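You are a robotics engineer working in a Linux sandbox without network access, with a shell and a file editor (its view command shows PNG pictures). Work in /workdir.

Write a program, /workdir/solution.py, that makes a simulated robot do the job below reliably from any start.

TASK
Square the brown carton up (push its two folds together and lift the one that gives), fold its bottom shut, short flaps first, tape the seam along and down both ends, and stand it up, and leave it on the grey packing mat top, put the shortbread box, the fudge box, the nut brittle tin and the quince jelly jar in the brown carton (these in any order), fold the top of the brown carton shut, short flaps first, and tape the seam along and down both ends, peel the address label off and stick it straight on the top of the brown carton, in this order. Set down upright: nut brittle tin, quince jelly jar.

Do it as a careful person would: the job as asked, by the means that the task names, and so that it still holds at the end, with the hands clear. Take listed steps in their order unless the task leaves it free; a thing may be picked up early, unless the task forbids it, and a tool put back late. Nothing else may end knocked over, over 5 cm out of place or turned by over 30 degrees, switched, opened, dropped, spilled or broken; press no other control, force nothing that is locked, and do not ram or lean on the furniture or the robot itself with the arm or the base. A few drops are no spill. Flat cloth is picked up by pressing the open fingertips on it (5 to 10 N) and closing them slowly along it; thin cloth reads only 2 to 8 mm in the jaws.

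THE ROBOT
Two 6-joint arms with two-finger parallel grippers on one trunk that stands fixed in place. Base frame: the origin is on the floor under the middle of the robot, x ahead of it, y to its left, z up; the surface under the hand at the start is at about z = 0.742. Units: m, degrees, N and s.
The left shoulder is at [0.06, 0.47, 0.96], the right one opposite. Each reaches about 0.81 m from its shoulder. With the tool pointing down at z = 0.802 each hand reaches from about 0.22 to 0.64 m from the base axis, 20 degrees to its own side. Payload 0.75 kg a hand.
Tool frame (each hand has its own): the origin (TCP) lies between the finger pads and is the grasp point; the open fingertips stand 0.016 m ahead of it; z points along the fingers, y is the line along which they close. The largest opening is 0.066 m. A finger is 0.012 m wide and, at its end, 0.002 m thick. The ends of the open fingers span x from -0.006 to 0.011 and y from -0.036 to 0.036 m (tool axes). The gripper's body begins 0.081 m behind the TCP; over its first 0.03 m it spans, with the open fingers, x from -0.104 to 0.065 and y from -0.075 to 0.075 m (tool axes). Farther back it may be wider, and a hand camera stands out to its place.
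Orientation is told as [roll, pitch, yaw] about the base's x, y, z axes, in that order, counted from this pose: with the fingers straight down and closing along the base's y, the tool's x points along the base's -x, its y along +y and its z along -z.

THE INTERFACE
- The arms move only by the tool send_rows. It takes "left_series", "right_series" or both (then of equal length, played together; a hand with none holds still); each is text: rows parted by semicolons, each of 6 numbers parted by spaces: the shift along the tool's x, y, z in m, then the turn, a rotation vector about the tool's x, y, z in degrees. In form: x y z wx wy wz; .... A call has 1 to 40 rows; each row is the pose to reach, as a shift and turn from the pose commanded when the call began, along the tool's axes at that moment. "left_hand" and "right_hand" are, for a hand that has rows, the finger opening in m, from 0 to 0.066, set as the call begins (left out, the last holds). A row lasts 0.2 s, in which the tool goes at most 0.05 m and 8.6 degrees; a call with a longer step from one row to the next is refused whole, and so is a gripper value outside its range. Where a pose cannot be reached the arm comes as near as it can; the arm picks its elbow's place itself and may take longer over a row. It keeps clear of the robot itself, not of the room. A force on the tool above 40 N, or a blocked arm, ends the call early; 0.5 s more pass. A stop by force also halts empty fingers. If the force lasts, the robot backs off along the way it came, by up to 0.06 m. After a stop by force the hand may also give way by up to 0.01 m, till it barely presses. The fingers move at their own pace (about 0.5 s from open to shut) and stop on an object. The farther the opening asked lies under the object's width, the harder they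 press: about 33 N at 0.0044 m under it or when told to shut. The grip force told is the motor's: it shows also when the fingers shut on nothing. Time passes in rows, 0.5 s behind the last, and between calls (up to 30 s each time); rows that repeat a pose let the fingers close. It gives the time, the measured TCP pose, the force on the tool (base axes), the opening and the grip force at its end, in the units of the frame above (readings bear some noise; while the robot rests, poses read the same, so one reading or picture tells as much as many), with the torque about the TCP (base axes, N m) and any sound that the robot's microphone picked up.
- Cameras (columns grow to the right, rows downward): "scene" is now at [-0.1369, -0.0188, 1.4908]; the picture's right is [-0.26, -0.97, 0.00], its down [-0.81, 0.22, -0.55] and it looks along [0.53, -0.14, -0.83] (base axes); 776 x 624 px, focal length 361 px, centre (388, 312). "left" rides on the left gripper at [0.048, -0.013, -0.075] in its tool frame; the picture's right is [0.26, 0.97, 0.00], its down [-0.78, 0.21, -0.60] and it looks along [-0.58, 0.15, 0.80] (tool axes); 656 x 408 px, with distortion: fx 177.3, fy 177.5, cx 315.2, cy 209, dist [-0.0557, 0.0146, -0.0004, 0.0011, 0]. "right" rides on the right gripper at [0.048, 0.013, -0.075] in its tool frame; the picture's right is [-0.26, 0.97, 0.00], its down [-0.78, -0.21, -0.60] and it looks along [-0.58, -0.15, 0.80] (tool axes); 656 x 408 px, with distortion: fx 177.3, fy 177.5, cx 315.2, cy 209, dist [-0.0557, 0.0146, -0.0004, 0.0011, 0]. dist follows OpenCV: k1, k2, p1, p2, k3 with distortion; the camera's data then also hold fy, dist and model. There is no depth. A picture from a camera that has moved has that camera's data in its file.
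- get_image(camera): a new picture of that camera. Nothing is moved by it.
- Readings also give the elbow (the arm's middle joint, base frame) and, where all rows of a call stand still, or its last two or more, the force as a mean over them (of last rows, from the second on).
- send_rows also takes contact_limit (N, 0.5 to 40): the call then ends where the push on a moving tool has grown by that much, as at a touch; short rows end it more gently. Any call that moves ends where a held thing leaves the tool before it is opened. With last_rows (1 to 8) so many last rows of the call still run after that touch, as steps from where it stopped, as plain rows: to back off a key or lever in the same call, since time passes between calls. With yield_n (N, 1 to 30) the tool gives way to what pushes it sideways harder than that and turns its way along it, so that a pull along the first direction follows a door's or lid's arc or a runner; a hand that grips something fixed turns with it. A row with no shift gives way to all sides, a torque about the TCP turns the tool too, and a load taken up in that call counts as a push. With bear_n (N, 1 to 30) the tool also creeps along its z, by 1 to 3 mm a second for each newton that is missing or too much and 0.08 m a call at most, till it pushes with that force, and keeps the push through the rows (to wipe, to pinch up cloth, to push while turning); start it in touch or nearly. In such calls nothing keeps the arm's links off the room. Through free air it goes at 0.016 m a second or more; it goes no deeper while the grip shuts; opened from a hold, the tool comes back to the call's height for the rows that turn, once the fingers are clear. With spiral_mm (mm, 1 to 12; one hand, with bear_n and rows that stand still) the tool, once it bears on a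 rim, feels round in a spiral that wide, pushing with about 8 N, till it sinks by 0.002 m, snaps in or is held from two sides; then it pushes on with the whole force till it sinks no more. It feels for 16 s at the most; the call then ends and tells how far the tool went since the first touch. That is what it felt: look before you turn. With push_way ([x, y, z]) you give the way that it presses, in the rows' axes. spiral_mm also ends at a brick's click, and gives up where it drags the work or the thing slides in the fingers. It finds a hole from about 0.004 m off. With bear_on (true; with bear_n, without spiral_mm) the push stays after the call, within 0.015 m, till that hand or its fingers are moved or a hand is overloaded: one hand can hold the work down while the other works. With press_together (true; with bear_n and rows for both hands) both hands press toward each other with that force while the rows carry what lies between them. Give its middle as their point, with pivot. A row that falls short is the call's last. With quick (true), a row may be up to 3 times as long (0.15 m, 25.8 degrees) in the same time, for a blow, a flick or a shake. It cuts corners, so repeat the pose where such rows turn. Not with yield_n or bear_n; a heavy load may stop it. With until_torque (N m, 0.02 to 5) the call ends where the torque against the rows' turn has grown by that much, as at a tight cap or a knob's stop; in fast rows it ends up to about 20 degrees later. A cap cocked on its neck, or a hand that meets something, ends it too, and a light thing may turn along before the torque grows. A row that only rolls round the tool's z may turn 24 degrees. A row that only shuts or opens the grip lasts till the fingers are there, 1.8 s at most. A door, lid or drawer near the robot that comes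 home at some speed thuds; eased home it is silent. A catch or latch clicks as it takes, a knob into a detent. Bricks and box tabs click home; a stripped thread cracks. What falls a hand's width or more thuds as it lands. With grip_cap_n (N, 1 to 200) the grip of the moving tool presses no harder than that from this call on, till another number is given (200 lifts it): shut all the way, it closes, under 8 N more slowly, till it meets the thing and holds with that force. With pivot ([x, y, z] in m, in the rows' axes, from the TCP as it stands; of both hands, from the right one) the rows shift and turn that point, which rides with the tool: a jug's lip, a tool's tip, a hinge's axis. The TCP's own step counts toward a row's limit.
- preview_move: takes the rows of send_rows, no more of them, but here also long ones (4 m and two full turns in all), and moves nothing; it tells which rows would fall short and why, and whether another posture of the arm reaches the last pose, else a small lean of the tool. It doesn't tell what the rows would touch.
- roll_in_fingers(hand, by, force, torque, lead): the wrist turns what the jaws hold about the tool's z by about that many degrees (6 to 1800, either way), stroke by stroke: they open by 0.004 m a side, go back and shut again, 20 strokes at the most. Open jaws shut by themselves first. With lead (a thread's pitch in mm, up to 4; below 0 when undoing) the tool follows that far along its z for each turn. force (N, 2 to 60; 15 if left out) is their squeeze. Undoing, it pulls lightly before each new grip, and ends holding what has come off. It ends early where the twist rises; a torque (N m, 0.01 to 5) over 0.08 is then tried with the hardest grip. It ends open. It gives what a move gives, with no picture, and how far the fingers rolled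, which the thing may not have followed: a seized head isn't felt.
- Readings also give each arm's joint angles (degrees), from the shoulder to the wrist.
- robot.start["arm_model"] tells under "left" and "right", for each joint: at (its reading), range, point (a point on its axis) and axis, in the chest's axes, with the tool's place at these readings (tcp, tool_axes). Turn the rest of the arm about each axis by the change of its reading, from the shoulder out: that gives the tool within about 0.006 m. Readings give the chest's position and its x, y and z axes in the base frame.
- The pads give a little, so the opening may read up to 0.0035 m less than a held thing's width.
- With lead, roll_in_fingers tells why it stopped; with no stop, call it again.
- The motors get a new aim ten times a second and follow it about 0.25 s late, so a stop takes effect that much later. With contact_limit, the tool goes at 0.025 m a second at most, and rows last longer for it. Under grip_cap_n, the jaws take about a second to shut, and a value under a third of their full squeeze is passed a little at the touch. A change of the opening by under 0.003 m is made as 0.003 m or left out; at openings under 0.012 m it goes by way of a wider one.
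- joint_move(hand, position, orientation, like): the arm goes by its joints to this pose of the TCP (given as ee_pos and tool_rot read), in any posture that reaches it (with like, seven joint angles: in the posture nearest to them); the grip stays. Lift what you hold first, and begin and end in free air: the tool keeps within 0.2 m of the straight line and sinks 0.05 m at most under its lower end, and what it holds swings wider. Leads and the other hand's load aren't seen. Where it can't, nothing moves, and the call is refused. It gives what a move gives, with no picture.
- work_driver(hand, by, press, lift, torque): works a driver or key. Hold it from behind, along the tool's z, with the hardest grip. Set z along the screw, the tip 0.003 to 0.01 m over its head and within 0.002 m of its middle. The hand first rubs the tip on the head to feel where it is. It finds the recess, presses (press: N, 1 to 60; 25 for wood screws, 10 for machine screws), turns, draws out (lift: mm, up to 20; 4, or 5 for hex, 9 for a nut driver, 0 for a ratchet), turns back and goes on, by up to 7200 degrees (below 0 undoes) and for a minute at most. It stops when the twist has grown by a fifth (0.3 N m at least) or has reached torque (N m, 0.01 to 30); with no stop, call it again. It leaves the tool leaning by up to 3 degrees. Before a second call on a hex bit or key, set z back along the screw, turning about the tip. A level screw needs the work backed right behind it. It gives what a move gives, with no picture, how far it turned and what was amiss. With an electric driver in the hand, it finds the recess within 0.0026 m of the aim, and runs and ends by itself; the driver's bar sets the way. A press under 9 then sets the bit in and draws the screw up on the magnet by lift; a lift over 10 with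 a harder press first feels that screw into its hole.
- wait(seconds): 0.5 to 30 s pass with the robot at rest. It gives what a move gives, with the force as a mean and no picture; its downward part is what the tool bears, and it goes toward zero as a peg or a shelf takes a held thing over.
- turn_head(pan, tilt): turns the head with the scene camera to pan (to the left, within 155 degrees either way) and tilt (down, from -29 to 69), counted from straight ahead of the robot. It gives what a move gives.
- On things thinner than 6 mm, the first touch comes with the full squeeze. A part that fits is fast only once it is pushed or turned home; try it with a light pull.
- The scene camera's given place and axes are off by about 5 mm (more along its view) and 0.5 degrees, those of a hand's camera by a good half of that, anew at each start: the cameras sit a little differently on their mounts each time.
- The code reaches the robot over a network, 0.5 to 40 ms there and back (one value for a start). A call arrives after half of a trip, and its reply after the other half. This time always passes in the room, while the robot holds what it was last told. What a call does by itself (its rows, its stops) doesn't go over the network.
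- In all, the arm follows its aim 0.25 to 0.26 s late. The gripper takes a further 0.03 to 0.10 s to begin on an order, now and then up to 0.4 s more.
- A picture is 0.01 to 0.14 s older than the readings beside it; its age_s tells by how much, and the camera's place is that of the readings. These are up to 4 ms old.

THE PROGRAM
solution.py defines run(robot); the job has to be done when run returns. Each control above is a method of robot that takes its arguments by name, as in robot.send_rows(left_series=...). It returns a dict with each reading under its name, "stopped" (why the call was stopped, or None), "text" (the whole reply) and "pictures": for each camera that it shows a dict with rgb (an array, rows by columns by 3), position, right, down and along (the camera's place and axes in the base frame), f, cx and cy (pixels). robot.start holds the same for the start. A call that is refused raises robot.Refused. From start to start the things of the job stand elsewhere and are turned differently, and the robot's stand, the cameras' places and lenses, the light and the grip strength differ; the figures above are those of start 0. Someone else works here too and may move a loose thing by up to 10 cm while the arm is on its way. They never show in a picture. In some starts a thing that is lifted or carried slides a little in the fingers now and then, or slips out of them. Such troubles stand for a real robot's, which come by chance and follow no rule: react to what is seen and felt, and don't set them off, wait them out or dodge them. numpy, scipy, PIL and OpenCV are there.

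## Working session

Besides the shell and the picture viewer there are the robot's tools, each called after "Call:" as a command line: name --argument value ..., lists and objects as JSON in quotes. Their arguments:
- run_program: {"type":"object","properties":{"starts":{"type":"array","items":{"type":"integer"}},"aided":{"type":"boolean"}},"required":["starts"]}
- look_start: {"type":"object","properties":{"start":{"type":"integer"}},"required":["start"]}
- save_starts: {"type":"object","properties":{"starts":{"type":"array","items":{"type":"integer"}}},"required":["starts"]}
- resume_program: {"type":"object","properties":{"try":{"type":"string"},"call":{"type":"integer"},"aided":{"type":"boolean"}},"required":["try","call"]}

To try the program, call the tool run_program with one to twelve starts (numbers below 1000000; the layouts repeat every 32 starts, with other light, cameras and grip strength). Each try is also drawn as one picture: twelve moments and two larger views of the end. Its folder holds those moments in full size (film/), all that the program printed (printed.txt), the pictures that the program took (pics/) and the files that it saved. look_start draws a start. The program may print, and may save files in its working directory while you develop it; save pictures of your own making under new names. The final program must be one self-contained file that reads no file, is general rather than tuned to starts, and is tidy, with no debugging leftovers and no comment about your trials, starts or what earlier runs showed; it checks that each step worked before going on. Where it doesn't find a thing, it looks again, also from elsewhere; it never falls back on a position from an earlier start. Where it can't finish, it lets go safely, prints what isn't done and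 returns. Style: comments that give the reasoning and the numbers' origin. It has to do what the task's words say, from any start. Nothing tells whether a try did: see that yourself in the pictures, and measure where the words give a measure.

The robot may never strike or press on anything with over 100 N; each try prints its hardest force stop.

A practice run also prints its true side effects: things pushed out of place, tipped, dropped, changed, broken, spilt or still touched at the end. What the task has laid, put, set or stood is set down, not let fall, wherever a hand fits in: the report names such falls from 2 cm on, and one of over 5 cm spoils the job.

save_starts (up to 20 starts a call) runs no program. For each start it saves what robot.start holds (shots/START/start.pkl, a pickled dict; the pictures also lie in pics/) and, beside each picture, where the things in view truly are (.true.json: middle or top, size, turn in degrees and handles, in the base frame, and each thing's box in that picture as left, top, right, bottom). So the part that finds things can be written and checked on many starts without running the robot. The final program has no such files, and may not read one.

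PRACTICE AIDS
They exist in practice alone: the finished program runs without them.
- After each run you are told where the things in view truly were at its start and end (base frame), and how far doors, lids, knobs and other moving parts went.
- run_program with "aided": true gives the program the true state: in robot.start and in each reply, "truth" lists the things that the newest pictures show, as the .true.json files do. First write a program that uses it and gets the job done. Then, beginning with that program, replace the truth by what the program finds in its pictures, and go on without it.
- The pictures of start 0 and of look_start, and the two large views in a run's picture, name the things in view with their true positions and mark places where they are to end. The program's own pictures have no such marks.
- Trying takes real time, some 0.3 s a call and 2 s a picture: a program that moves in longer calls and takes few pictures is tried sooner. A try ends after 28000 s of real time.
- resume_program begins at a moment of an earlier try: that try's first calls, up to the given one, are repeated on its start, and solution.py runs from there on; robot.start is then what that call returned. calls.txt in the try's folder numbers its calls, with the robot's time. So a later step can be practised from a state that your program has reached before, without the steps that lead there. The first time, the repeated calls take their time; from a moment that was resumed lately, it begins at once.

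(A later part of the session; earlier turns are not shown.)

```bash
cd /workdir && cat dev/pack.py dev/main.py
```

```text
# ---------------------------------------------------------------- packing

def transfer(thing, over, target, pick, drop, tilt, roll, lean):
    """The hand's route, with the thing's foot as high as `over` on the way; up there the fingers may lean more."""
    start, end = thing.grasp(pick, tilt, roll), target.grasp(drop, tilt, roll)
    up = [(raised(pose, over - at.foot[2])[0], aim(azimuth, tilt + lean, roll)) for pose, at, azimuth in ((start, thing, pick), (end, target, drop))]
    return [up[0], raised(start, 0.05), start, raised(start, 0.05), *up, raised(end, 0.07), end, raised(end, 0.07), up[1]]


# The heights to clear (the goods, the carton's flaps), and the fingers' tilts to try.
INTO_CARTON, ON_TABLE = ([0.91], (8, 0, 16, 24)), ((0.825, 0.93), (8, 20, 32, 45))


def jaws_for(b, hand, thing):
    """The opening with which to come down on a thing, and the room that the fingers need beside it.

    Wide open, unless a neighbour stands too close for that; then it may be brushed.
    """
    if any(finger_room([thing.grasp(a, 8, 0)], 0.066, b.around(thing.name)) > 0.003 for a in thing.azimuths(hand)):
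        return 0.066, 0.003
    return thing.size[1] + 0.009, -0.003


def plan_move(b, hand, thing, targets, heights, tilts):
    """A plan that takes a thing to one of these places; None if there is none."""
    obstacles, jaws = [b.carton, *b.around(thing.name), *contents(b)], jaws_for(b, hand, thing)

    def fits(pose, opening, room):
        return (overreach(hand, *pose) < 0 and finger_room([pose], opening, obstacles) > room
                and rate_route(hand, [pose], obstacles, least=3)[1] is not None)

    def options():
        for tilt, roll in product(tilts, (0, 180)):
            picks = [a for a in thing.azimuths(hand) if fits(thing.grasp(a, tilt, roll), *jaws)]
            for target in targets if picks else ():
                drops = [a for a in target.azimuths(hand) if fits(target.grasp(a, tilt, roll), thing.size[1] + 0.006, 0.003)]
                yield from product([thing], heights, [target], picks[:2], drops[:2], [tilt], [roll], (0, 18))

    try:
        return choose(hand, transfer, options(), obstacles, 8, 1)
    except NoWay:
        return None


def move_thing(b, hand, plan):
    thing, over, target, pick, *posture = plan.option
    log('move', hand, thing.name, thing.foot, target.foot, pick, posture)
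    b.begin(hand, plan)
    b.move(hand, raised(plan.route[1], 0.02), jaws=0.066)
    found = recheck(b, hand, thing)
    route = transfer(found, over, target, pick + found.yaw - thing.yaw, *posture)
    b.move(hand, raised(route[2], 0.035))
    b.settle(hand); show(b, 'above', thing)
    recheck(b, hand, found, 0.5)
    b.grip(hand, jaws_for(b, hand, thing)[0])
    b.move(hand, route[2], step=0.015)
    b.grip(hand, 0.0); show(b, 'grip', thing)

    def lower(rest):
        """Down until the thing stands; how far above `rest` that is."""
        b.settle(hand); show(b, 'over', thing)
        b.move(hand, raised(rest, 0.02), step=0.015)
        for _ in range(2):  # the joints' friction may pass for a touch once
            b.move(hand, raised(rest, -0.004), step=0.004, contact_limit=10); show(b, 'down', thing)
            above = b.pose(hand)[0][2] - rest[0][2]
            if above < 0.005:
                break
        return above

    if not grips(b, hand, thing):
        raise Stuck("the %s hand missed the %s" % (hand, thing.name))
    b.holding = b.things.pop(thing.name)
    try:
        b.move(hand, *route[3:7], step=0.025)
        if lower(route[7]) > 0.012:
            raise Stuck("the %s does not go down into its place" % thing.name)
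    except Stuck:
        if grips(b, hand, thing):
            b.move(hand, raised(b.goal(hand), max(0, route[4][0][2] - b.goal(hand)[0][2])), route[4], route[3], step=0.025)
            lower(route[2])
            raise
        print("The %s slipped from the fingers." % thing.name)
        if np.linalg.norm((b.pose(hand)[0] - route[7][0])[:2]) > 0.02:
            raise
    b.holding = None
    b.grip(hand, thing.size[1] + 0.007)
    b.move(hand, *route[8:], step=0.02); show(b, 'free', thing)
    return target


def slot(carton, name, count):
    """The place in the carton for the first or second box or can.

    The cans stand on the bare floor between the short flaps; the boxes lie across on those flaps, which slope by 11 degrees.
    """
    yaw = wrap(carton.yaw, 180)
    x, y, floor, lean = (((0, -0.026, BOARD, 0), (0, 0.038, BOARD, 0)) if blank(name).round
                         else ((0.066, 0, 2 * BOARD, -11), (-0.066, 0, 2 * BOARD, 11)))[count]
    return Thing(name, *(carton.centre + rz(yaw) @ vec(x, y, 0))[:2], yaw + 90, MAT + floor, lean)


def contents(b):
    return [slot(b.carton, name, count) for name, count in b.packed.items()]


def free_slots(b, name):
    taken = [count for other, count in b.packed.items() if blank(other).round == blank(name).round]
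    return {slot(b.carton, name, count): count for count in (0, 1) if count not in taken}


def free_spots(b, thing):
    """Places on the table for a thing, clear of all else and of the edges (0.19 before and 0.45 left of the mat's middle)."""
    spots = [thing.at(x, y, heading(vec(x, y, 0) - SHOULDER["right"]) + turned)
             for x in b.mat[0] + np.arange(-0.145, 0.2, 0.02) for y in b.mat[1] + np.arange(0, 0.42, 0.02)
             for turned in ((0,) if thing.round else (15, 45, -15, -60))]
    solids = [b.carton, *b.around(thing.name)]
    return [spot for spot in spots if spot.rim()[:, 0].min() > b.mat[0] - 0.185 and spot.rim()[:, 1].max() < b.mat[1] + 0.44
            and all(solid(spot.rim() + z * EZ).min() > 0.018 for solid in solids for z in (0.01, 0.11, 0.15))]


def set_down(b, thing, spots):
    """Bring a thing to the first of these spots that a hand can get it to; False if there is none."""
    for spot, hand in ((spot, hand) for spot in spots for hand in HANDS):
        if plan := plan_move(b, hand, thing, [spot], *ON_TABLE):
            b.things[thing.name] = move_thing(b, hand, plan)
            park(b, hand)
            see_things(b, thing.name)
            return True
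    return False


def move_aside(b, thing, harmless=bool):
    """Bring a thing to the left of the mat, the farther the better."""
    spots = [spot for spot in free_spots(b, thing) if spot.foot[1] > b.mat[1] + 0.24 and spot.foot[0] < b.mat[0] + 0.1]
    return set_down(b, thing, filter(harmless, sorted(spots, key=lambda spot: -spot.foot[1])))


def pack_one(b):
    """One thing goes into the carton, or to a spot from which the right hand can take it there."""
    loose = [whereabouts(b, name) for name in GOODS if name not in b.packed]
    # The boxes go in first: the taller cans would leave the fingers no room beside them.
    due = [thing for thing in loose if not thing.round] or loose
    for thing, hand in product(due, ("right", "left")):
        slots = free_slots(b, thing.name)
        if plan := plan_move(b, hand, thing, slots, *INTO_CARTON):
            b.packed[thing.name] = slots[move_thing(b, hand, plan)]
            b.expected, b.mishaps = b.carton, 0
            return finish(b)
    for thing in due:
        spots = sorted(free_spots(b, thing), key=lambda spot: np.linalg.norm(spot.foot[:2] - (0.2, 0)))[:40]
        if set_down(b, thing, (spot for spot in spots if plan_move(b, "right", spot, free_slots(b, thing.name), *INTO_CARTON))):
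            return None

    def out_of_the_way(thing):
        return min(box(thing.rim()).min() for box in due) > 0.035

    for thing in loose:
        if thing not in due and not out_of_the_way(thing) and move_aside(b, thing, out_of_the_way):
            return None
    raise NoWay("no hand can bring the %s to the carton" % due[0].name)


# ---------------------------------------------------------------- the label

BITE = 0.012  # how far the fingertips reach over the label's end


def label_grip(yaw, slope, turned, side):
    """Tool axes for pinching a label's end that points along `yaw` and `slope` downward; the fingers cross it by `turned`."""
    return rz(yaw) @ ry(slope) @ edgewise(turned, 90, side)


def peeling(feeder, steepest, turned, least, side):
    """The left hand pinches the overhanging end and lifts it at 45 degrees; the fingers slope with it as far as the wrist can."""
    along = flat(feeder.yaw)
    bar = feeder.label() - (LABEL[0] / 2 - OVERHANG) * along

    def at(peeled, angle):
        free = OVERHANG - BITE + peeled
        point = bar + (peeled - free * cos(angle)) * along + free * sin(angle) * EZ
        return put(point, label_grip(feeder.yaw, np.clip(angle, least, steepest), turned, side), fingertip())
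    start = at(0, 0)
    return ([raised(backed(start, 0.05), 0.06), backed(start, 0.04), start, at(0, 20)]
            + [at(peeled, min(45, 25 + 1000 * peeled)) for peeled in np.arange(0.01, 0.111, 0.02)] + [raised(at(0.11, 45), 0.04)])


def label_spot(carton):
    """On the lid's left half, lengthwise."""
    top, seam = carton.lid()
    return top + 0.03 * np.cross(seam, EZ), seam


def plan_sticking(b, turned, side):
    """The label is lowered free end first, and the right hand dabs it on before the left lets go."""
    middle, seam = label_spot(b.carton)
    free = LABEL[0] - BITE

    def lay_the_label(slope):
        def at(angle):
            point = middle + (free * cos(angle) - LABEL[0] / 2) * seam + (free * sin(angle) + 0.003) * EZ
            return put(point, label_grip(heading(-seam), slope - 0.3 * angle, turned, side), fingertip())
        return [raised(at(28), 0.05)] + [at(angle) for angle in (28, 22, 15, 8, 0)] + [backed(at(0), 0.04), raised(backed(at(0), 0.06), 0.08)]

    return {"left": b.choose("left", lay_the_label, product((28, 22, 34)), [b.carton], enough=8), "right": plan_dabbing(b)}


def plan_dabbing(b):
    middle, seam = label_spot(b.carton)

    def dab_the_label(turned, tilt, roll):
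        R = aim(heading(-seam) + 90 - turned, tilt, roll)
        return [put(middle + s * seam + z * EZ, R, fingertip()) for s in (-0.045, 0.045) for z in (0.1, 0)]
    return b.choose("right", dab_the_label, product((0, 15, -15), (25, 40), (0, 180)), [b.carton], enough=8)


def plan_peeling(b):
    options = product([whereabouts(b, "label feeder")], (45, 30, 18), (0, -20, 20), (12, 17), (1, -1))
    return choose("left", peeling, options, [b.carton, *b.around()], enough=5)


def whiteness(b, points):
    """How white (-0.5 to 1) the head sees these points."""
    view = look(b)
    share = sample(likeness(view, tints(view, b.mat), WHITE), view.project(points)).mean(); note('white', b, view, share)
    return share


def on_feeder(b):
    return whiteness(b, whereabouts(b, "label feeder").patches(None)[0]) > 0.4


def peel_label(b, plan):
    feeder, *posture = plan.option
    b.begin("left", plan)
    b.grip("left", 0.066)
    feeder = recheck(b, "left", feeder)
    route = peeling(feeder, *posture)
    b.move("left", route[1], jaws=0.03)
    b.settle("left")
    b.move("left", route[2], step=0.01)
    b.settle("left"); show(b, 'astride', 'address label')
    b.grip("left", 0.0)
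    b.move("left", *route[3:-2], step=0.005, swing=3)
    b.pinch = posture[1], posture[3]
    b.move("left", *route[-2:], step=0.005, swing=3); show(b, 'peeled', 'address label')


def dab(b, plan, *spots):
    middle, seam = label_spot(b.carton)
    for s in spots:
        pose = put(middle + s * seam, plan.route[0][1], fingertip())
        b.move("right", raised(pose, 0.012), jaws=0.04)
        b.move("right", pose, pushing(pose, -8 * EZ), step=0.005)
        b.move("right", raised(pose, 0.012))


def lay_label(b, plans):
    route = plans["left"].route
    take_positions(b, plans, b.carton)
    if on_feeder(b):
        b.pinch = None
        raise Stuck("the label is still on the feeder")
    b.settle("left"); show(b, 'over', 'address label')
    b.move("left", *route[1:4], step=0.005)
    b.pinch, b.label_laid = None, True
    b.move("left", *route[4:6], step=0.005); show(b, 'laid', 'address label')
    dab(b, plans["right"], -0.04, -0.02)
    b.grip("left", 0.008)
    b.move("left", route[6], step=0.006)
    b.move("left", route[7])


# ---------------------------------------------------------------- the job
# Each stage starts from what was last seen, so it can simply be run again after a mishap.
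# The places and turns that are tried first are those where both wrists have the most room.

def survey(b):
    if b.mat is None:
        calibrate(b)
    b.carton = lying(*b.mat[:2], -90, 2)
    b.expected = see_carton(b, *[b.carton.moved(*b.mat[:2], yaw) for yaw in (-115, -65)])
    see_things(b, *SIZES)
    for name in SIZES:
        whereabouts(b, name)
    b.gun_home = b.things["tape gun"]


def clear_the_mat(b):
    """Goods before or behind the mat would be out of reach behind the standing carton, and those close beside it in its way."""
    spread_out = on_end(0.45, -0.14, -20, legs=0).folded(-54, 0, 1, 2, 3)

    def harmless(thing):
        return thing.foot[1] > b.mat[1] + 0.2 and gap_to(thing, [spread_out]) > 0.012

    for name in GOODS:
        if not harmless(whereabouts(b, name)):
            move_aside(b, b.things[name], harmless)


def on_its_flaps(b):
    return places(b, on_end(0, 0, -90, 90), 0.46, -0.13, (-95, -105, -115))


def open_up(b):
    def plan_standing_up(trial):
        return plan_carry(supposing(trial, opened(trial.carton)), on_end(0.45, min(-0.16, trial.carton.centre[1]), -110, 90), [2], ["right"])

    # Within 20 degrees of square will do: folding the flaps does the rest.
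    for _ in range(5):
        if b.carton.skew > 70:
            return
        place = b.carton
        if place.skew < 15:
            place = best_place(b, [place] + places(b, place, 0.48, -0.13, (-112, -120, -104)), plan_opening, plan_standing_up)
        if place.is_near(b.carton, 0.015, 5):
            open_flat(b)
        else:
            drag_flat(b, place)
    if b.carton.skew < 70:
        raise Stuck("the carton does not stay square")


def stand_on_flaps(b):
    if not b.carton.upright:
        place = best_place(b, [place.but(skew=b.carton.skew) for place in on_its_flaps(b)], plan_short_folds, lambda trial: plan_carry(b, trial.carton, [2]))
        carry(b, place, plan_carry(b, place, [2]))
    if not b.carton.upright:
        raise Stuck("the carton does not stand")


def short_flaps(b):
    if b.carton.flaps[[1, 3]].min() < 50:
        slide(b, best_place(b, [b.carton] + places(b, b.carton, 0.46, -0.1, (-90, -100, -80)), plan_short_folds))
        fold_short_flaps(b)
    if b.carton.flaps[[1, 3]].min() < 50:
        raise Stuck("a short flap still stands open")


def steer_for(b, options, *planners):
    steer(b, best_place(b, options, *planners, lambda trial: {} if trial.carton is b.carton else plan_steering(b, trial.carton)))


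def plan_taping_when_shut(b):
    return {"left": plan_hold(b), **plan_taping(supposing(b, b.carton.folded(90, 0, 1, 2, 3)))}


def hold_for_taping(b):
    steer_for(b, [b.carton] + places(b, b.carton, 0.45, -0.14, (-36, -44, -30)), plan_taping_when_shut)
    return hold_shut(b, plan_hold(b))


def tape_down(b, helping):
    """Tape the held end and check the strip. A second strip need only turn each corner, and after a third the job goes on."""
    b.carton = b.carton.folded(90, 0, 1, 2, 3)
    if see_carton(b).flaps[[0, 2]].min() < 75:
        raise Stuck("a long flap is not held down")
    shut = b.carton = b.expected = b.carton.folded(90, 0, 1, 2, 3)
    tape_seam(b, helping)
    b.carton = shut.but(strips=shut.strips + 1)
    bare = bare_spots(b)
    if sum(normal[2] for _, normal in bare) > 7:
        b.carton, b.expected = shut.but(strips=0), shut.folded(45, 0, 2).but(strips=0)
        raise Stuck("the tape does not hold the flaps")
    b.expected = b.carton
    if b.carton.strips < 3 and any(b.carton.strips < 2 or point[2] > shut.lid()[0][2] - 0.02 for point, _ in bare):
        raise Stuck("the strip of tape has a gap")
    if bare:
        print("The tape may be short in places.")


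def shut_bottom(b):
    ready_gun(b)
    if b.carton.flaps[[0, 2]].min() < 42:
        planners = [plan_long_folds, plan_taping_when_shut, lambda trial: plan_crease(trial, 1), lambda trial: plan_crease(trial, 3)]
        place = best_place(b, [b.carton] + places(b, b.carton, 0.45, -0.11, (-32, -38, -24)), *planners)
        slide(b, place, (0, 2))
        for i in (1, 3):
            if b.carton.flaps[i] < 92 and b.carton.flaps[[0, 2]].max() < 25:
                crease(b, i)
        slide(b, best_place(b, [b.carton, b.carton.moved(*place.centre[:2], place.yaw)], *planners[:2]), (0, 2))
        fold_long_flaps(b)
    if b.carton.flaps[[0, 2]].min() < 40:
        raise Stuck("a long flap still stands open")
    tape_down(b, hold_for_taping(b))


def shut_top(b):
    ready_gun(b)
    if b.carton.flaps[[0, 2]].min() > 75:
        return tape_down(b, hold_for_taping(b))
    slide(b, best_place(b, [b.carton] + places(b, b.carton, 0.45, -0.14, (-36, -30, -40)), plan_closing, plan_taping_when_shut), (0, 2))
    return tape_down(b, close_top(b))


def turn_over(b):
    if b.carton.upright and b.carton.flaps[0] > 45:
        steer_for(b, [b.carton] + places(b, b.carton, 0.45, -0.11, (-12, -5, -20)), plan_tumble)
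        tumble(b)
    if not b.carton.upright:
        if b.carton.flaps[0] > 45:
            b.carton = b.expected = b.carton.from_other_end()
        flaps = [i for i in range(4) if b.carton.wall(i)[2][2] > -0.5]
        standing = b.carton.but(R=turn(90 * np.cross(b.carton.R[:, 2], EZ)) @ b.carton.R).grounded()
        place = best_place(b, places(b, standing, 0.45, -0.13, (-20, -30, -10)), lambda trial: plan_carry(b, trial.carton, flaps),
                           lambda trial: plan_spreading(trial, (1, 3)))
        carry(b, place, plan_carry(b, place, flaps))
    if not b.carton.upright or b.carton.flaps[0] > 45:
        raise Stuck("the carton does not stand on its bottom")


def spread_flaps(b):
    for flaps in ((1, 3), (0, 2)):
        if b.carton.flaps[list(flaps)].max() > -30:
            slide(b, best_place(b, [b.carton] + places(b, b.carton, 0.45, -0.13, (-20, -30, -10)), lambda trial: plan_spreading(trial, flaps)))
            spread(b, flaps)


def pack(b):
    if not b.packed:
        slide(b, b.carton.moved(b.mat[0] - 0.01, np.clip(-0.25, b.mat[1] - 0.095, b.mat[1] + 0.095), -15))
    see_things(b, *[name for name in GOODS if name not in b.packed])
    for _ in range(4 * len(GOODS)):
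        if len(b.packed) == len(GOODS):
            snap(b, 'packed', 'scene')
            return
        pack_one(b)
    raise Stuck("the goods do not get into the carton")


def on_mat(b, carton, margin=0.0):
    corners = np.array([carton.corner(i) for i in range(4)]) - (*b.mat[:2], 0)
    return (np.abs(corners @ rz(b.mat[2]))[:, :2] < MAT_HALF - BOARD - margin).all()


def label(b):
    def plan_labelling(trial):
        plans = plan_sticking(trial, *(b.pinch or peel.option[2::2]))
        return {**plans, "left": plans["left"]._replace(room=plans["left"].room - 3)}  # the label needs room too

    if not b.pinch and (not b.label_laid or on_feeder(b)):
        peel = plan_peeling(b)
        options = [b.carton] + places(b, b.carton, b.mat[0], -0.13, (-25, -15, -35))
        steer_for(b, sorted(options, key=lambda place: not on_mat(b, place)), plan_labelling, lambda trial: {"left": plan_peeling(trial)})
        peel_label(b, plan_peeling(b))
    plans = {"right": plan_dabbing(b)}
    if b.pinch:
        plans = plan_sticking(b, *b.pinch)
        lay_label(b, plans)
    else:
        take_positions(b, plans, b.carton)
    dab(b, plans["right"], 0, 0.022, 0.045)
    b.shift("right", 0.1 * EZ)
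    park(b, "right")
    finish(b); show(b, 'stuck', 'address label')
    middle, seam = label_spot(b.carton)
    if whiteness(b, middle + np.array([s * seam + y * np.cross(seam, EZ) for s in np.linspace(-0.045, 0.045, 7) for y in (-0.03, 0.03)])) < 0.3:
        raise Stuck("the label is not on the lid")


def tidy_up(b):
    if not on_mat(b, b.carton):
        options = places(b, b.carton, *b.mat[:2] + (0, 0.06), b.carton.yaw + vec(0, 10, -10))
        steer_for(b, [place for place in options if on_mat(b, place, 0.008)])
    see_things(b, "tape gun")
    gun = whereabouts(b, "tape gun")
    if np.linalg.norm(gun.foot - b.gun_home.foot) > 0.015 or abs(wrap(gun.yaw - b.gun_home.yaw)) > 10:
        shift_gun(b, b.gun_home)
    park(b, *HANDS)
    if not on_mat(b, b.carton):
        raise Stuck("the carton is not all on the mat")


STAGES = (("find everything", survey), ("make room", clear_the_mat), ("square the carton up", open_up),
          ("stand it bottom up", stand_on_flaps),
          ("fold the bottom's short flaps", short_flaps), ("shut and tape the bottom", shut_bottom),
          ("stand it on its bottom", turn_over), ("open its top", spread_flaps), ("pack the goods", pack),
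          ("fold the top's short flaps", short_flaps), ("shut and tape the top", shut_top),
          ("stick the label on", label), ("tidy up", tidy_up))


GOES = 6


def recover(b):
    withdraw(b)
    if b.carton:
        expected = b.expected or b.carton
        b.expected = see_carton(b, expected, b.carton.but(flaps=(b.carton.flaps + expected.flaps) / 2))
        see_things(b, *[name for name in SIZES if name not in b.packed])


def work_at(b, what, stage):
    """Several goes at a stage, each after a fresh look at everything; whether one of them worked."""
    b.mishaps = 0
    while b.mishaps < GOES:
        try:
            if b.mishaps:
                recover(b)
            stage(b)
            return True
        except (Stuck, b.robot.Refused) as trouble:
            print("Could not %s: %s." % (what, trouble)); log('STUCK', b.robot.n, what, str(trouble)[:150]); snap(b, 'stuck', 'scene')
            b.mishaps += 1
    return False


def run(robot):
    b = Body(robot)
    for done, (what, stage) in enumerate(STAGES):
        if not work_at(b, what, stage):
            print("Not done: %s." % ", ".join(what for what, _ in STAGES[done:]))
            try:
                withdraw(b)
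            except (Stuck, robot.Refused) as trouble:
                print("The arms stay where they are: %s." % trouble)
            return
    print("The carton is packed, taped and labelled.")
```

```bash
cd /workdir && cat dev/dbg.py dev/dbgrun.py && cat lg fk && ls runs | tail -20 && ls runs/081*
```

```text
import time, pickle, os, glob, json, traceback
np.set_printoptions(precision=4, suppress=True, linewidth=200)
_log = open('log.txt', 'w', buffering=1)
def log(*a): print(*[(np.round(x, 4) if isinstance(x, (np.ndarray, float)) else x) for x in a], file=_log)
def why(hand, poses, obstacles, q):
    poses = [p[:2] for p in poses]
    poses = poses[:1] + [pose for a, b in zip(poses, poses[1:]) for pose in between(a, b, steps_between(a, b, 0.05, 12))]; L = []
    for k, pose in enumerate(poses):
        n = solve_joints(hand, *pose, q)
        m = np.minimum(n - JOINT_LOW, JOINT_HIGH - n); L += [(m.min(), 'q%d' % (m.argmin() + 1), k), (35 - np.abs(n - q).max(), 'step', k), (abs(n[4]) - 4 if n[4] * q[4] > 0 else -2.5, 'singular', k)]; q = n
        for j, o in enumerate((table, *obstacles)):
            d = o(outline(*pose)); L += [(1000 * d.min(), 'obst%d pt%s' % (j, GRIPPER[d.argmin()].round(2)), k), (1000 * (o((pose[0] - pose[1][:, 2] * 0.2)[None])[0] - 0.06), 'wrist obst%d' % j, k)]
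    L += [(1000 * finger_room(poses, 0.06, [o]), 'finger ' + o.name, 0) for o in obstacles if isinstance(o, Thing)]
    v = min(L); return '<- %s at %d/%d' % (v[1], v[2], len(poses))
QUIET = {'transfer'}; TRUTH = {'n': 0}; FAKE = bool(os.environ.get('FAKE')); PLANNING = [0]; OFFSET = [0]; SPY = []; T0 = time.time()
def call_no(): return OFFSET[0] + SPY[0].n
def ints(v): return '[' + ' '.join('%.0f' % (x + 1e-3) for x in np.ravel(v)) + ']'
def brief(c): return 'c%s yaw%.0f zt%.0f sk%.0f f%s' % (ints(1000 * c.centre), c.yaw, math.degrees(math.acos(np.clip(c.R[2, 2], -1, 1))), c.skew, ints(c.flaps))
def off(b): return np.r_[b.mat[:2] - true_mat()[:2], 0]
def keep(kind, b, view, *data):
    os.makedirs('views', exist_ok=True)
    pickle.dump(dict(kind=kind, png=cv2.imencode('.png', np.uint8(view.rgb[:, :, ::-1]))[1], free=np.packbits(view.free > 0), pose=view.pose, focal=view.focal, middle=view.middle,
                     mat=b.mat, off=off(b), data=freeze(data), truth={k: v for k, v in TRUTH.items() if k == 'n' or v['n'] == TRUTH['n']}, carton=freeze(b.carton)),
                open('views/%04d_%s.pkl' % (call_no(), kind), 'wb'))
def true_thing(k):
    x = TRUTH.get({'tape gun': 'red tape gun'}.get(k, k))
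    if k == 'label feeder': x = TRUTH.get('address label'); return x and Feeder(k, *(vec(*x['centre']) + .026 * flat(x['yaw'] + 90))[:2], x['yaw'] + 90)
    if k == 'tape gun': return x and Gun(k, *(vec(*x['centre']) + rz(x['yaw']) @ vec(.0375, .009, 0))[:2], x['yaw'])
    return x and Thing(k, *x['centre'][:2], x['yaw'])
def terr(b, t):
    x = true_thing(t.name); return 'err%s' % ints(np.r_[1000 * (t.foot - x.foot - off(b))[:2], 0 if len(t.yaws()) == 1 else wrap(t.yaw - x.yaw, 180)]) if x else ''
def note(*a):
    k = a[0]
    if k == 'choose':
        if a[2] not in QUIET and not PLANNING[0]: log(a[1][0], a[2], 'room %.0f' % a[3][0], a[3][1] and [x for x in a[3][1] if not isinstance(x, Thing)], None if a[3][2] is None else ints(a[3][2]), why(a[1], a[4](*a[3][1]), a[5], a[3][2]) if a[3][2] is not None and a[3][0] < 3 else '')
    elif k == 'calibration': log('mat', a[2], 'scene', a[3], 'kept', len(a[5]), 'of', len(a[1][3]), *['\n%s %s' % (h, a[4][h].round(3)) for h in HANDS])
    elif k == 'glide': print(a[1][2], end=' ', file=_log)
    elif k == 'jump':
        if a[2] > 1 or a[4] > 0: log('jump', a[1], a[2], '%.3f %.3f' % a[3:])
    elif k in ('shot', 'adjust'): pass
    elif k == 'place': log('PLACE', 'room %.0f' % a[4][0], a[4][1] and 'nr %d %s' % (a[3].index(a[4][1]), brief(a[4][1])))
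    elif k == 'carton':
        b, view, guesses, c, shown = a[1:]; t = true_box() if len(TRUTH) > 1 else None; e = ''
        if t: t = like(t, c); e = 'err%s f%s' % (ints(np.r_[1000 * (c.centre - t.centre - off(b)), turn_between(t.R, c.R) @ t.R[2], c.skew - t.skew]), ints((c.flaps - t.flaps)[:4]))
        log('#%d SEE' % call_no(), brief(c), 'shown %.2f' % shown, e); keep(k, b, view, guesses, c, shown, t)
    elif k in ('thing', 'recheck'):
        b, view, t, score = a[1:]; log('#%d' % call_no(), k, t.name, ints(np.r_[1000 * t.foot[:2], t.yaw]), 'score %.2f' % score, terr(b, t)); keep(k + '_' + t.name[:3], b, view, t, score)
    elif k == 'tape':
        b, view, cam, c, bare = a[1:]; log('#%d TAPE' % call_no(), cam, ''.join('.' if any(np.allclose(p[0], q[0]) for q in bare) else '#' for p in tape_spots(c))); keep('tape_' + cam, b, view, c)
    elif k == 'white': log('#%d white' % call_no(), a[3]); keep(k, a[1], a[2])
    elif k == 'hold':
        b, view, hold, match = a[1:]; HOLD[:] = hold, match, true_hold(b, hold); keep(k, b, view, *HOLD)
    elif k == 'station':
        b, c, hold, st = a[1:]; top, seam = c.lid(); o = []
        for h in HOLD[0], HOLD[2]:
            if h:
                g = placed(b.pose('right'), relative(h, (np.zeros(3), np.eye(3)))); r = g[0] + g[1] @ ROLLER - top
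                o += [ints([1000 * r @ seam, 1000 * r @ np.cross(seam, EZ), 1000 * r[2], math.degrees(math.atan2(-g[1][2, 0], -g[1][:, 0] @ seam)), math.degrees(g[1][2, 2])])]
        log('#%d st' % call_no(), ints(vec(*st) * (1000, 1000, 1, 1, 1)), *o, 'm%.2f' % HOLD[1], 'F' + ints(b.force('right')), ' '.join(HEARD)); HEARD.clear()
    else: log(*a)
HOLD = [None, 0, None]; HEARD = []
def true_hold(b, hold):
    g = TRUTH.get('red tape gun')
    if not g or g['n'] != TRUTH['n']: return None
    prior = placed(b.pose('right'), relative(hold, (np.zeros(3), np.eye(3)))); c, h = vec(*g['centre']) + off(b), vec(*g['handles'][0]) + off(b)
    def res(w):
        R = turn(w) @ prior[1]
        return np.r_[1000 * (R @ vec(0.0938, 0.0169, 0) - (c - h)), wrap(heading(R[:, 0]) - g['yaw']) * math.hypot(*R[:2, 0]), math.degrees(math.acos(np.clip(R[2, 2], -1, 1))) - g['tilt'], 0.05 * w]
    R = turn(least_squares(res, np.zeros(3)).x) @ prior[1]
    return relative((c + R @ vec(0.0375, 0.009, 0), R), b.pose('right'))
class Spy:
    def __init__(s, r): s.r = r; s.start = r.start; s.Refused = r.Refused; s.n = 0; s.note(r.start); SPY.append(s)
    def note(s, rep):
        t = rep.get('truth') or []
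        if isinstance(t, dict): t = t['things']
        for x in t: TRUTH[x['name']] = dict(x, n=s.n)
        TRUTH['n'] = s.n
    def __getattr__(s, name):
        def f(**k):
            rep = getattr(s.r, name)(**k); s.n += 1; s.note(rep)
            if rep.get('stopped'): log('STOP', call_no(), rep['stopped'][:110])
            for l in rep['text'].split('\n'):
                if l.startswith('heard: ') and ('rip' in l or 'snap' in l): HEARD.append(l[7:])
                elif l and l != 'taken' and 'joints allow' not in l and 'stops so far' not in l and not l.startswith(('stopped in', 'time_s', 'left_', 'right_', 'chest', 'head pan')): log('TEXT', call_no(), l[:160])
            return rep
        return f
def snap(b, name, *cams):
    for cam in () if FAKE or b.mat is None else cams: keep(name + '_' + cam, b, look(b, cam))
    if HEARD: log('heard', *HEARD); HEARD.clear()
SIDES = ('front', 'right', 'back', 'left'); LAST = [None]
def true_box(T=None):
    """carton frame: x A->B, y front->back, z toward the BOTTOM end"""
    T = T or TRUTH; n = T['n']; pts = []; skew = LAST[0].skew if LAST[0] else 2.0; flaps = LAST[0].flaps.copy() if LAST[0] else np.zeros(8)
    fresh = {k: x for k, x in T.items() if k != 'n' and x['n'] == n}
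    for i, s in enumerate(SIDES):
        x = fresh.get('brown carton %s wall' % s)
        if x: skew = 180 - x['now'] if s == 'back' else x['now']
    m = Carton((0, 0, 0), np.eye(3), skew)
    for i, s in enumerate(SIDES):
        x = fresh.get('brown carton %s wall' % s if i else 'brown carton')
        if x: pts.append((m.wall(i)[0] + 0.002 * m.wall(i)[2], x['centre']))
        for j, e in ((i, 'bottom'), (i + 4, 'top')):
            x = fresh.get('brown carton %s %s flap' % (s, e))
            if x:
                flaps[j] = x['now']; h, d, _ = m.flap(j, x['now']); pts += [(h, x['pivot']), (h + d * 0.0375, x['centre']), (h + m.wall(i)[1] * (0.1 if j > 3 else -0.1), vec(*x['pivot']) + 0.1 * vec(*x['axis']))]
    if len(pts) < 3: return LAST[0]
    a, c = (np.array(v, float) for v in zip(*pts)); R = Rotation.align_vectors(c - c.mean(0), a - a.mean(0))[0].as_matrix()
    LAST[0] = Carton(c.mean(0) - R @ a.mean(0), R, skew, flaps); return LAST[0]
def flipped(c):
    return Carton(c.centre, c.R @ rx(180), 180 - c.skew, c.flaps[[6, 5, 4, 7, 2, 1, 0, 3]])
def half_turned(c):
    return Carton(c.centre, c.R @ rz(180), c.skew, c.flaps[[2, 3, 0, 1, 6, 7, 4, 5]])
def like(c, prior):
    return max((c, flipped(c), half_turned(c), half_turned(flipped(c))), key=lambda k: np.trace(k.R.T @ prior.R))
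def show(b, tag='', thing=None):
    if FAKE: return
    o = []; c = true_box() if len(TRUTH) > 1 else None
    if c and not thing: o.append(brief(like(c, b.carton)))
    x = TRUTH.get(getattr(thing, 'name', thing))
    if x and x['n'] == TRUTH['n']: o.append('%s y%.0f t%s' % (ints(1000 * vec(*x['centre'])), x['yaw'], x.get('tilt')))
    log('#%d' % call_no(), tag, *o, '|', *['%s e%s F%s w%.0f' % (h[0], ints(b.lag(h) * 1000), ints(b.force(h)), 1000 * b.opening(h)) for h in HANDS if np.linalg.norm(b.goal(h)[0] - PARK[h][0]) > 0.02])
def start_no():
    return int(os.environ.get('FAKE') or os.getcwd().split('start')[-1].split('_')[0])
_static = {}
def static():
    if not _static: _static.update({t['name']: t for f in sorted(glob.glob('/workdir/shots/%d/pics/*.true.json' % (start_no() % 32))) for t in json.load(open(f))['things']})
    return _static
def true_mat(): return vec(*static()['grey packing mat top']['top'])
def freeze(v):
    if isinstance(v, (Carton, Thing, Arm)): return ('@', type(v).__name__, dict(vars(v)))
    if isinstance(v, dict): return {k: freeze(x) for k, x in v.items()}
    if isinstance(v, (list, tuple)): return type(v)(freeze(x) for x in v)
    return v
def thaw(v):
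    if isinstance(v, tuple) and len(v) == 3 and isinstance(v[0], str) and v[0] == '@': o = object.__new__(globals()[v[1]]); vars(o).update(v[2]); return o
    if isinstance(v, dict): return {k: thaw(x) for k, x in v.items()}
    if isinstance(v, (list, tuple)): return type(v)(thaw(x) for x in v)
    return v


_best_place = best_place
def best_place(b, options, *planners):
    def quiet(planner):
        def f(trial):
            PLANNING[0] += 1
            try: return planner(trial)
            finally: PLANNING[0] -= 1
        return f
    t = time.time(); r = _best_place(b, options, *[quiet(p) for p in planners])
    if time.time() - t > 10: log('slow planning %.0f' % (time.time() - t))
    return r
if FAKE:
    def calibrate(b): b.mat = vec(*true_mat()[:2], 0); park(b, *HANDS)
    def see_carton(b, *others):
        if not b.gun_home:
            i = static()['brown carton inside']; b.carton = lying(*(vec(*i['top']) + rz(i['yaw']) @ vec(0.075, 0.045, 0))[:2], i['yaw'], 2); log(brief(b.carton))
        return b.carton
    def see_things(b, *names):
        for k in names:
            if k not in b.things: b.things[k] = true_thing(k)
    def recheck(b, hand, thing, share=1): return thing
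    def still_there(b): return True
    def whiteness(b, points): return 1.0 * b.label_laid * (points[0][2] > 0.83)
    def look(b, *a, **k): return None
    def bare_spots(b): peer_at(b, *tape_spots(b.carton)[0]); peer_at(b, *tape_spots(b.carton)[2]); peer_at(b, *tape_spots(b.carton)[9]); return []
    def see_hold(b, hold): return hold
STAGE = [0]; GOES = 4; LIMIT = 3300
_recover = recover
def recover(b):
    if time.time() - T0 > LIMIT: log('OUT OF TIME'); raise Stuck('out of time')
    _recover(b)
_finish = finish
def finish(b):
    _finish(b)
    if not FAKE: mark(b, STAGE[0], '--- sub')
def mark(b, k, tag='=== MARK'):
    b.wait(0.5); log(tag, k, STAGES[k][0] if k < len(STAGES) and tag[0] == '=' else '', 'call', call_no(), 't %.0f' % b.now['time_s'], 'real %.0f' % (time.time() - T0))
    pickle.dump(dict(t=b.now['time_s'], p=b.now['left_ee_pos'] + b.now['right_ee_pos'], n=call_no(), k=k, last=freeze(LAST[0]), body=freeze({n: v for n, v in vars(b).items() if n not in ('robot', 'now')})), open('mark_%d.pkl' % k if tag[0] == '=' else 'mark_%d_%d.pkl' % (k, call_no()), 'wb'))
def run(robot):
    b = Body(Spy(robot)); first = 0
    if b.now['time_s'] > 0.5 or os.environ.get('MARK'):
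        def cost(f):
            m = pickle.load(open(f, 'rb'))
            return abs(m['t'] - b.now['time_s']) / 3 + 200 * np.abs(vec(*m['p']) - vec(*b.now['left_ee_pos'], *b.now['right_ee_pos'])).max() if 'body' in m else 1e9
        f = os.environ.get('MARK') or min(sorted(glob.glob('/workdir/runs/*_start%d/mark_*.pkl' % start_no()))[::-1], key=cost); m = pickle.load(open(f, 'rb'))
        vars(b).update(thaw(m['body'])); OFFSET[0] = m['n']; LAST[0] = thaw(m['last']); first = m['k']; log('resumed', f, cost(f))
        if FAKE:
            for h in HANDS: robot.cmd[h] = b.arm[h].command; robot.q[h] = b.arm[h].q
            b.wait(1)
    for k in range(first, min(UNTIL, len(STAGES))):
        STAGE[0] = k
        try:
            if time.time() - T0 > LIMIT or not work_at(b, *STAGES[k]): log('GAVE UP'); return
        except Exception: log('CRASH', traceback.format_exc()); raise
        mark(b, k + 1)
#!/bin/bash
# ./lg start [from-pattern] [lines] [cols]: the newest run's log of a start
cd /workdir; r=$(ls -d runs/*_start$1 | tail -1); echo "== $r"; sed -n "/${2:-.}/,\$p" $r/log.txt | head -${3:-60} | sed -E 's/([^0-9])0\./\1./g; s/\[ +/[/g; s/ +\]/]/g; s/ +/ /g' | cut -c1-${4:-190}
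#!/bin/bash
cd /workdir; (if [ $# = 0 ]; then seq 0 31; else echo "$@" | tr ' ' '\n'; fi) | xargs -P 2 -I{} sh -c 'OMP_NUM_THREADS=1 python3 dev/fake.py {} > tmp/fake/{}.txt 2>&1'
for n in ${@:-$(seq 0 31)}; do echo "$n: $(grep -v 'FAST JOINT' tmp/fake/$n.txt | uniq | tr '\n' ' ' | cut -c1-420) | mv $(grep -c '^move' tmp/fake/$n/log.txt) carry $(grep -c carry_the tmp/fake/$n/log.txt) drag $(grep -c drag_the tmp/fake/$n/log.txt) low: $(grep -E '^. .* room (-[0-9]+|0|1|2) ' tmp/fake/$n/log.txt | awk '{printf "%s:%s ", $2, $4}') $(grep slow tmp/fake/$n/log.txt | tr '\n' ' ')"; done
079_start2
079_start21
079_start26
079_start3
079_start30
079_start5
079_start8
080_start3
081_start10
081_start11
081_start14
081_start15
081_start16
081_start19
081_start2
081_start21
081_start24
081_start26
081_start5
081_start8
runs/081_start10:
calls.txt
film
film.png
log.txt
mark_1.pkl
mark_10.pkl
mark_10_576.pkl
mark_10_590.pkl
mark_11.pkl
mark_11_718.pkl
mark_11_760.pkl
mark_12.pkl
mark_13.pkl
mark_2.pkl
mark_2_124.pkl
mark_2_76.pkl
mark_3.pkl
mark_3_137.pkl
mark_4.pkl
mark_4_149.pkl
mark_4_161.pkl
mark_5.pkl
mark_5_173.pkl
mark_5_187.pkl
mark_5_201.pkl
mark_5_221.pkl
mark_6.pkl
mark_6_330.pkl
mark_6_349.pkl
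mark_6_361.pkl
mark_7.pkl
mark_7_376.pkl
mark_7_388.pkl
mark_7_400.pkl
mark_8.pkl
mark_8_413.pkl
mark_8_433.pkl
mark_8_467.pkl
mark_8_502.pkl
mark_8_538.pkl
mark_9.pkl
mark_9_552.pkl
mark_9_564.pkl
pics
printed.txt
solution.py
views

runs/081_start11:
calls.txt
film
film.png
log.txt
mark_1.pkl
mark_10.pkl
mark_10_545.pkl
mark_10_560.pkl
mark_11.pkl
mark_11_679.pkl
mark_11_719.pkl
mark_12.pkl
mark_13.pkl
mark_2.pkl
mark_2_119.pkl
mark_2_69.pkl
mark_3.pkl
mark_3_131.pkl
mark_4.pkl
mark_4_144.pkl
mark_5.pkl
mark_5_156.pkl
mark_5_171.pkl
mark_5_185.pkl
mark_5_207.pkl
mark_6.pkl
mark_6_310.pkl
mark_6_326.pkl
mark_6_338.pkl
mark_7.pkl
mark_7_353.pkl
mark_7_365.pkl
mark_8.pkl
mark_8_378.pkl
mark_8_396.pkl
mark_8_434.pkl
mark_8_470.pkl
mark_8_506.pkl
mark_9.pkl
mark_9_521.pkl
mark_9_533.pkl
pics
printed.txt
solution.py
views

runs/081_start14:
calls.txt
film
film.png
log.txt
mark_1.pkl
mark_2.pkl
mark_2_119.pkl
mark_2_169.pkl
mark_2_66.pkl
mark_2_74.pkl
mark_2_83.pkl
mark_3.pkl
mark_3_181.pkl
mark_4.pkl
mark_4_194.pkl
mark_5.pkl
mark_5_218.pkl
mark_5_233.pkl
mark_5_249.pkl
mark_5_275.pkl
mark_5_289.pkl
mark_5_310.pkl
mark_5_324.pkl
mark_5_346.pkl
mark_5_359.pkl
mark_5_379.pkl
pics
printed.txt
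solution.py
views

runs/081_start15:
calls.txt
film
film.png
log.txt
mark_1.pkl
mark_2.pkl
mark_2_128.pkl
mark_2_73.pkl
mark_2_82.pkl
mark_3.pkl
mark_3_141.pkl
mark_4.pkl
mark_4_154.pkl
mark_5.pkl
mark_5_166.pkl
mark_5_181.pkl
mark_5_198.pkl
mark_5_209.pkl
mark_5_229.pkl
pics
printed.txt
solution.py
views

runs/081_start16:
calls.txt
film
film.png
log.txt
mark_1.pkl
mark_10.pkl
mark_10_602.pkl
mark_10_613.pkl
mark_11.pkl
mark_11_738.pkl
mark_11_808.pkl
mark_12.pkl
mark_13.pkl
mark_2.pkl
mark_2_146.pkl
mark_2_84.pkl
mark_3.pkl
mark_3_159.pkl
mark_4.pkl
mark_4_171.pkl
mark_4_183.pkl
mark_5.pkl
mark_5_206.pkl
mark_5_221.pkl
mark_5_237.pkl
mark_5_260.pkl
mark_6.pkl
mark_6_363.pkl
mark_6_379.pkl
mark_6_391.pkl
mark_7.pkl
mark_7_403.pkl
mark_7_415.pkl
mark_8.pkl
mark_8_428.pkl
mark_8_462.pkl
mark_8_495.pkl
mark_8_530.pkl
mark_8_563.pkl
mark_9.pkl
mark_9_578.pkl
mark_9_590.pkl
pics
printed.txt
solution.py
views

runs/081_start19:
calls.txt
film
film.png
log.txt
mark_1.pkl
mark_10.pkl
mark_10_618.pkl
mark_11.pkl
mark_11_988.pkl
mark_12.pkl
mark_13.pkl
mark_2.pkl
mark_2_139.pkl
mark_2_67.pkl
mark_2_77.pkl
mark_3.pkl
mark_3_152.pkl
mark_4.pkl
mark_4_182.pkl
mark_5.pkl
mark_5_206.pkl
mark_5_221.pkl
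mark_5_235.pkl
mark_5_262.pkl
mark_6.pkl
mark_6_366.pkl
mark_6_382.pkl
mark_6_394.pkl
mark_7.pkl
mark_7_408.pkl
mark_7_422.pkl
mark_8.pkl
mark_8_435.pkl
mark_8_474.pkl
mark_8_509.pkl
mark_8_544.pkl
mark_8_580.pkl
mark_9.pkl
mark_9_594.pkl
mark_9_606.pkl
pics
printed.txt
solution.py
views

runs/081_start2:
calls.txt
film
film.png
log.txt
mark_1.pkl
mark_2.pkl
mark_2_128.pkl
mark_2_75.pkl
pics
printed.txt
solution.py
views

runs/081_start21:
calls.txt
film
film.png
log.txt
mark_1.pkl
mark_2.pkl
mark_2_143.pkl
mark_2_84.pkl
mark_2_94.pkl
mark_3.pkl
mark_3_156.pkl
mark_4.pkl
mark_4_169.pkl
mark_5.pkl
mark_5_197.pkl
mark_5_212.pkl
mark_5_227.pkl
mark_5_247.pkl
mark_6.pkl
mark_6_351.pkl
mark_6_369.pkl
mark_6_381.pkl
mark_7.pkl
mark_7_394.pkl
mark_7_408.pkl
mark_8.pkl
mark_8_421.pkl
mark_8_444.pkl
mark_8_467.pkl
mark_8_495.pkl
mark_8_533.pkl
mark_8_571.pkl
mark_8_613.pkl
mark_8_651.pkl
mark_9.pkl
pics
printed.txt
solution.py
views

runs/081_start24:
calls.txt
film
film.png
log.txt
mark_1.pkl
mark_2.pkl
mark_2_79.pkl
pics
printed.txt
solution.py
views

runs/081_start26:
calls.txt
film
film.png
log.txt
mark_1.pkl
pics
printed.txt
solution.py
views

runs/081_start5:
calls.txt
film
film.png
log.txt
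mark_1.pkl
mark_2.pkl
mark_2_139.pkl
mark_2_67.pkl
mark_2_75.pkl
mark_2_86.pkl
pics
printed.txt
solution.py
views

runs/081_start8:
calls.txt
film
film.png
log.txt
mark_1.pkl
mark_2.pkl
mark_2_150.pkl
mark_2_89.pkl
mark_2_97.pkl
pics
printed.txt
solution.py
views
```

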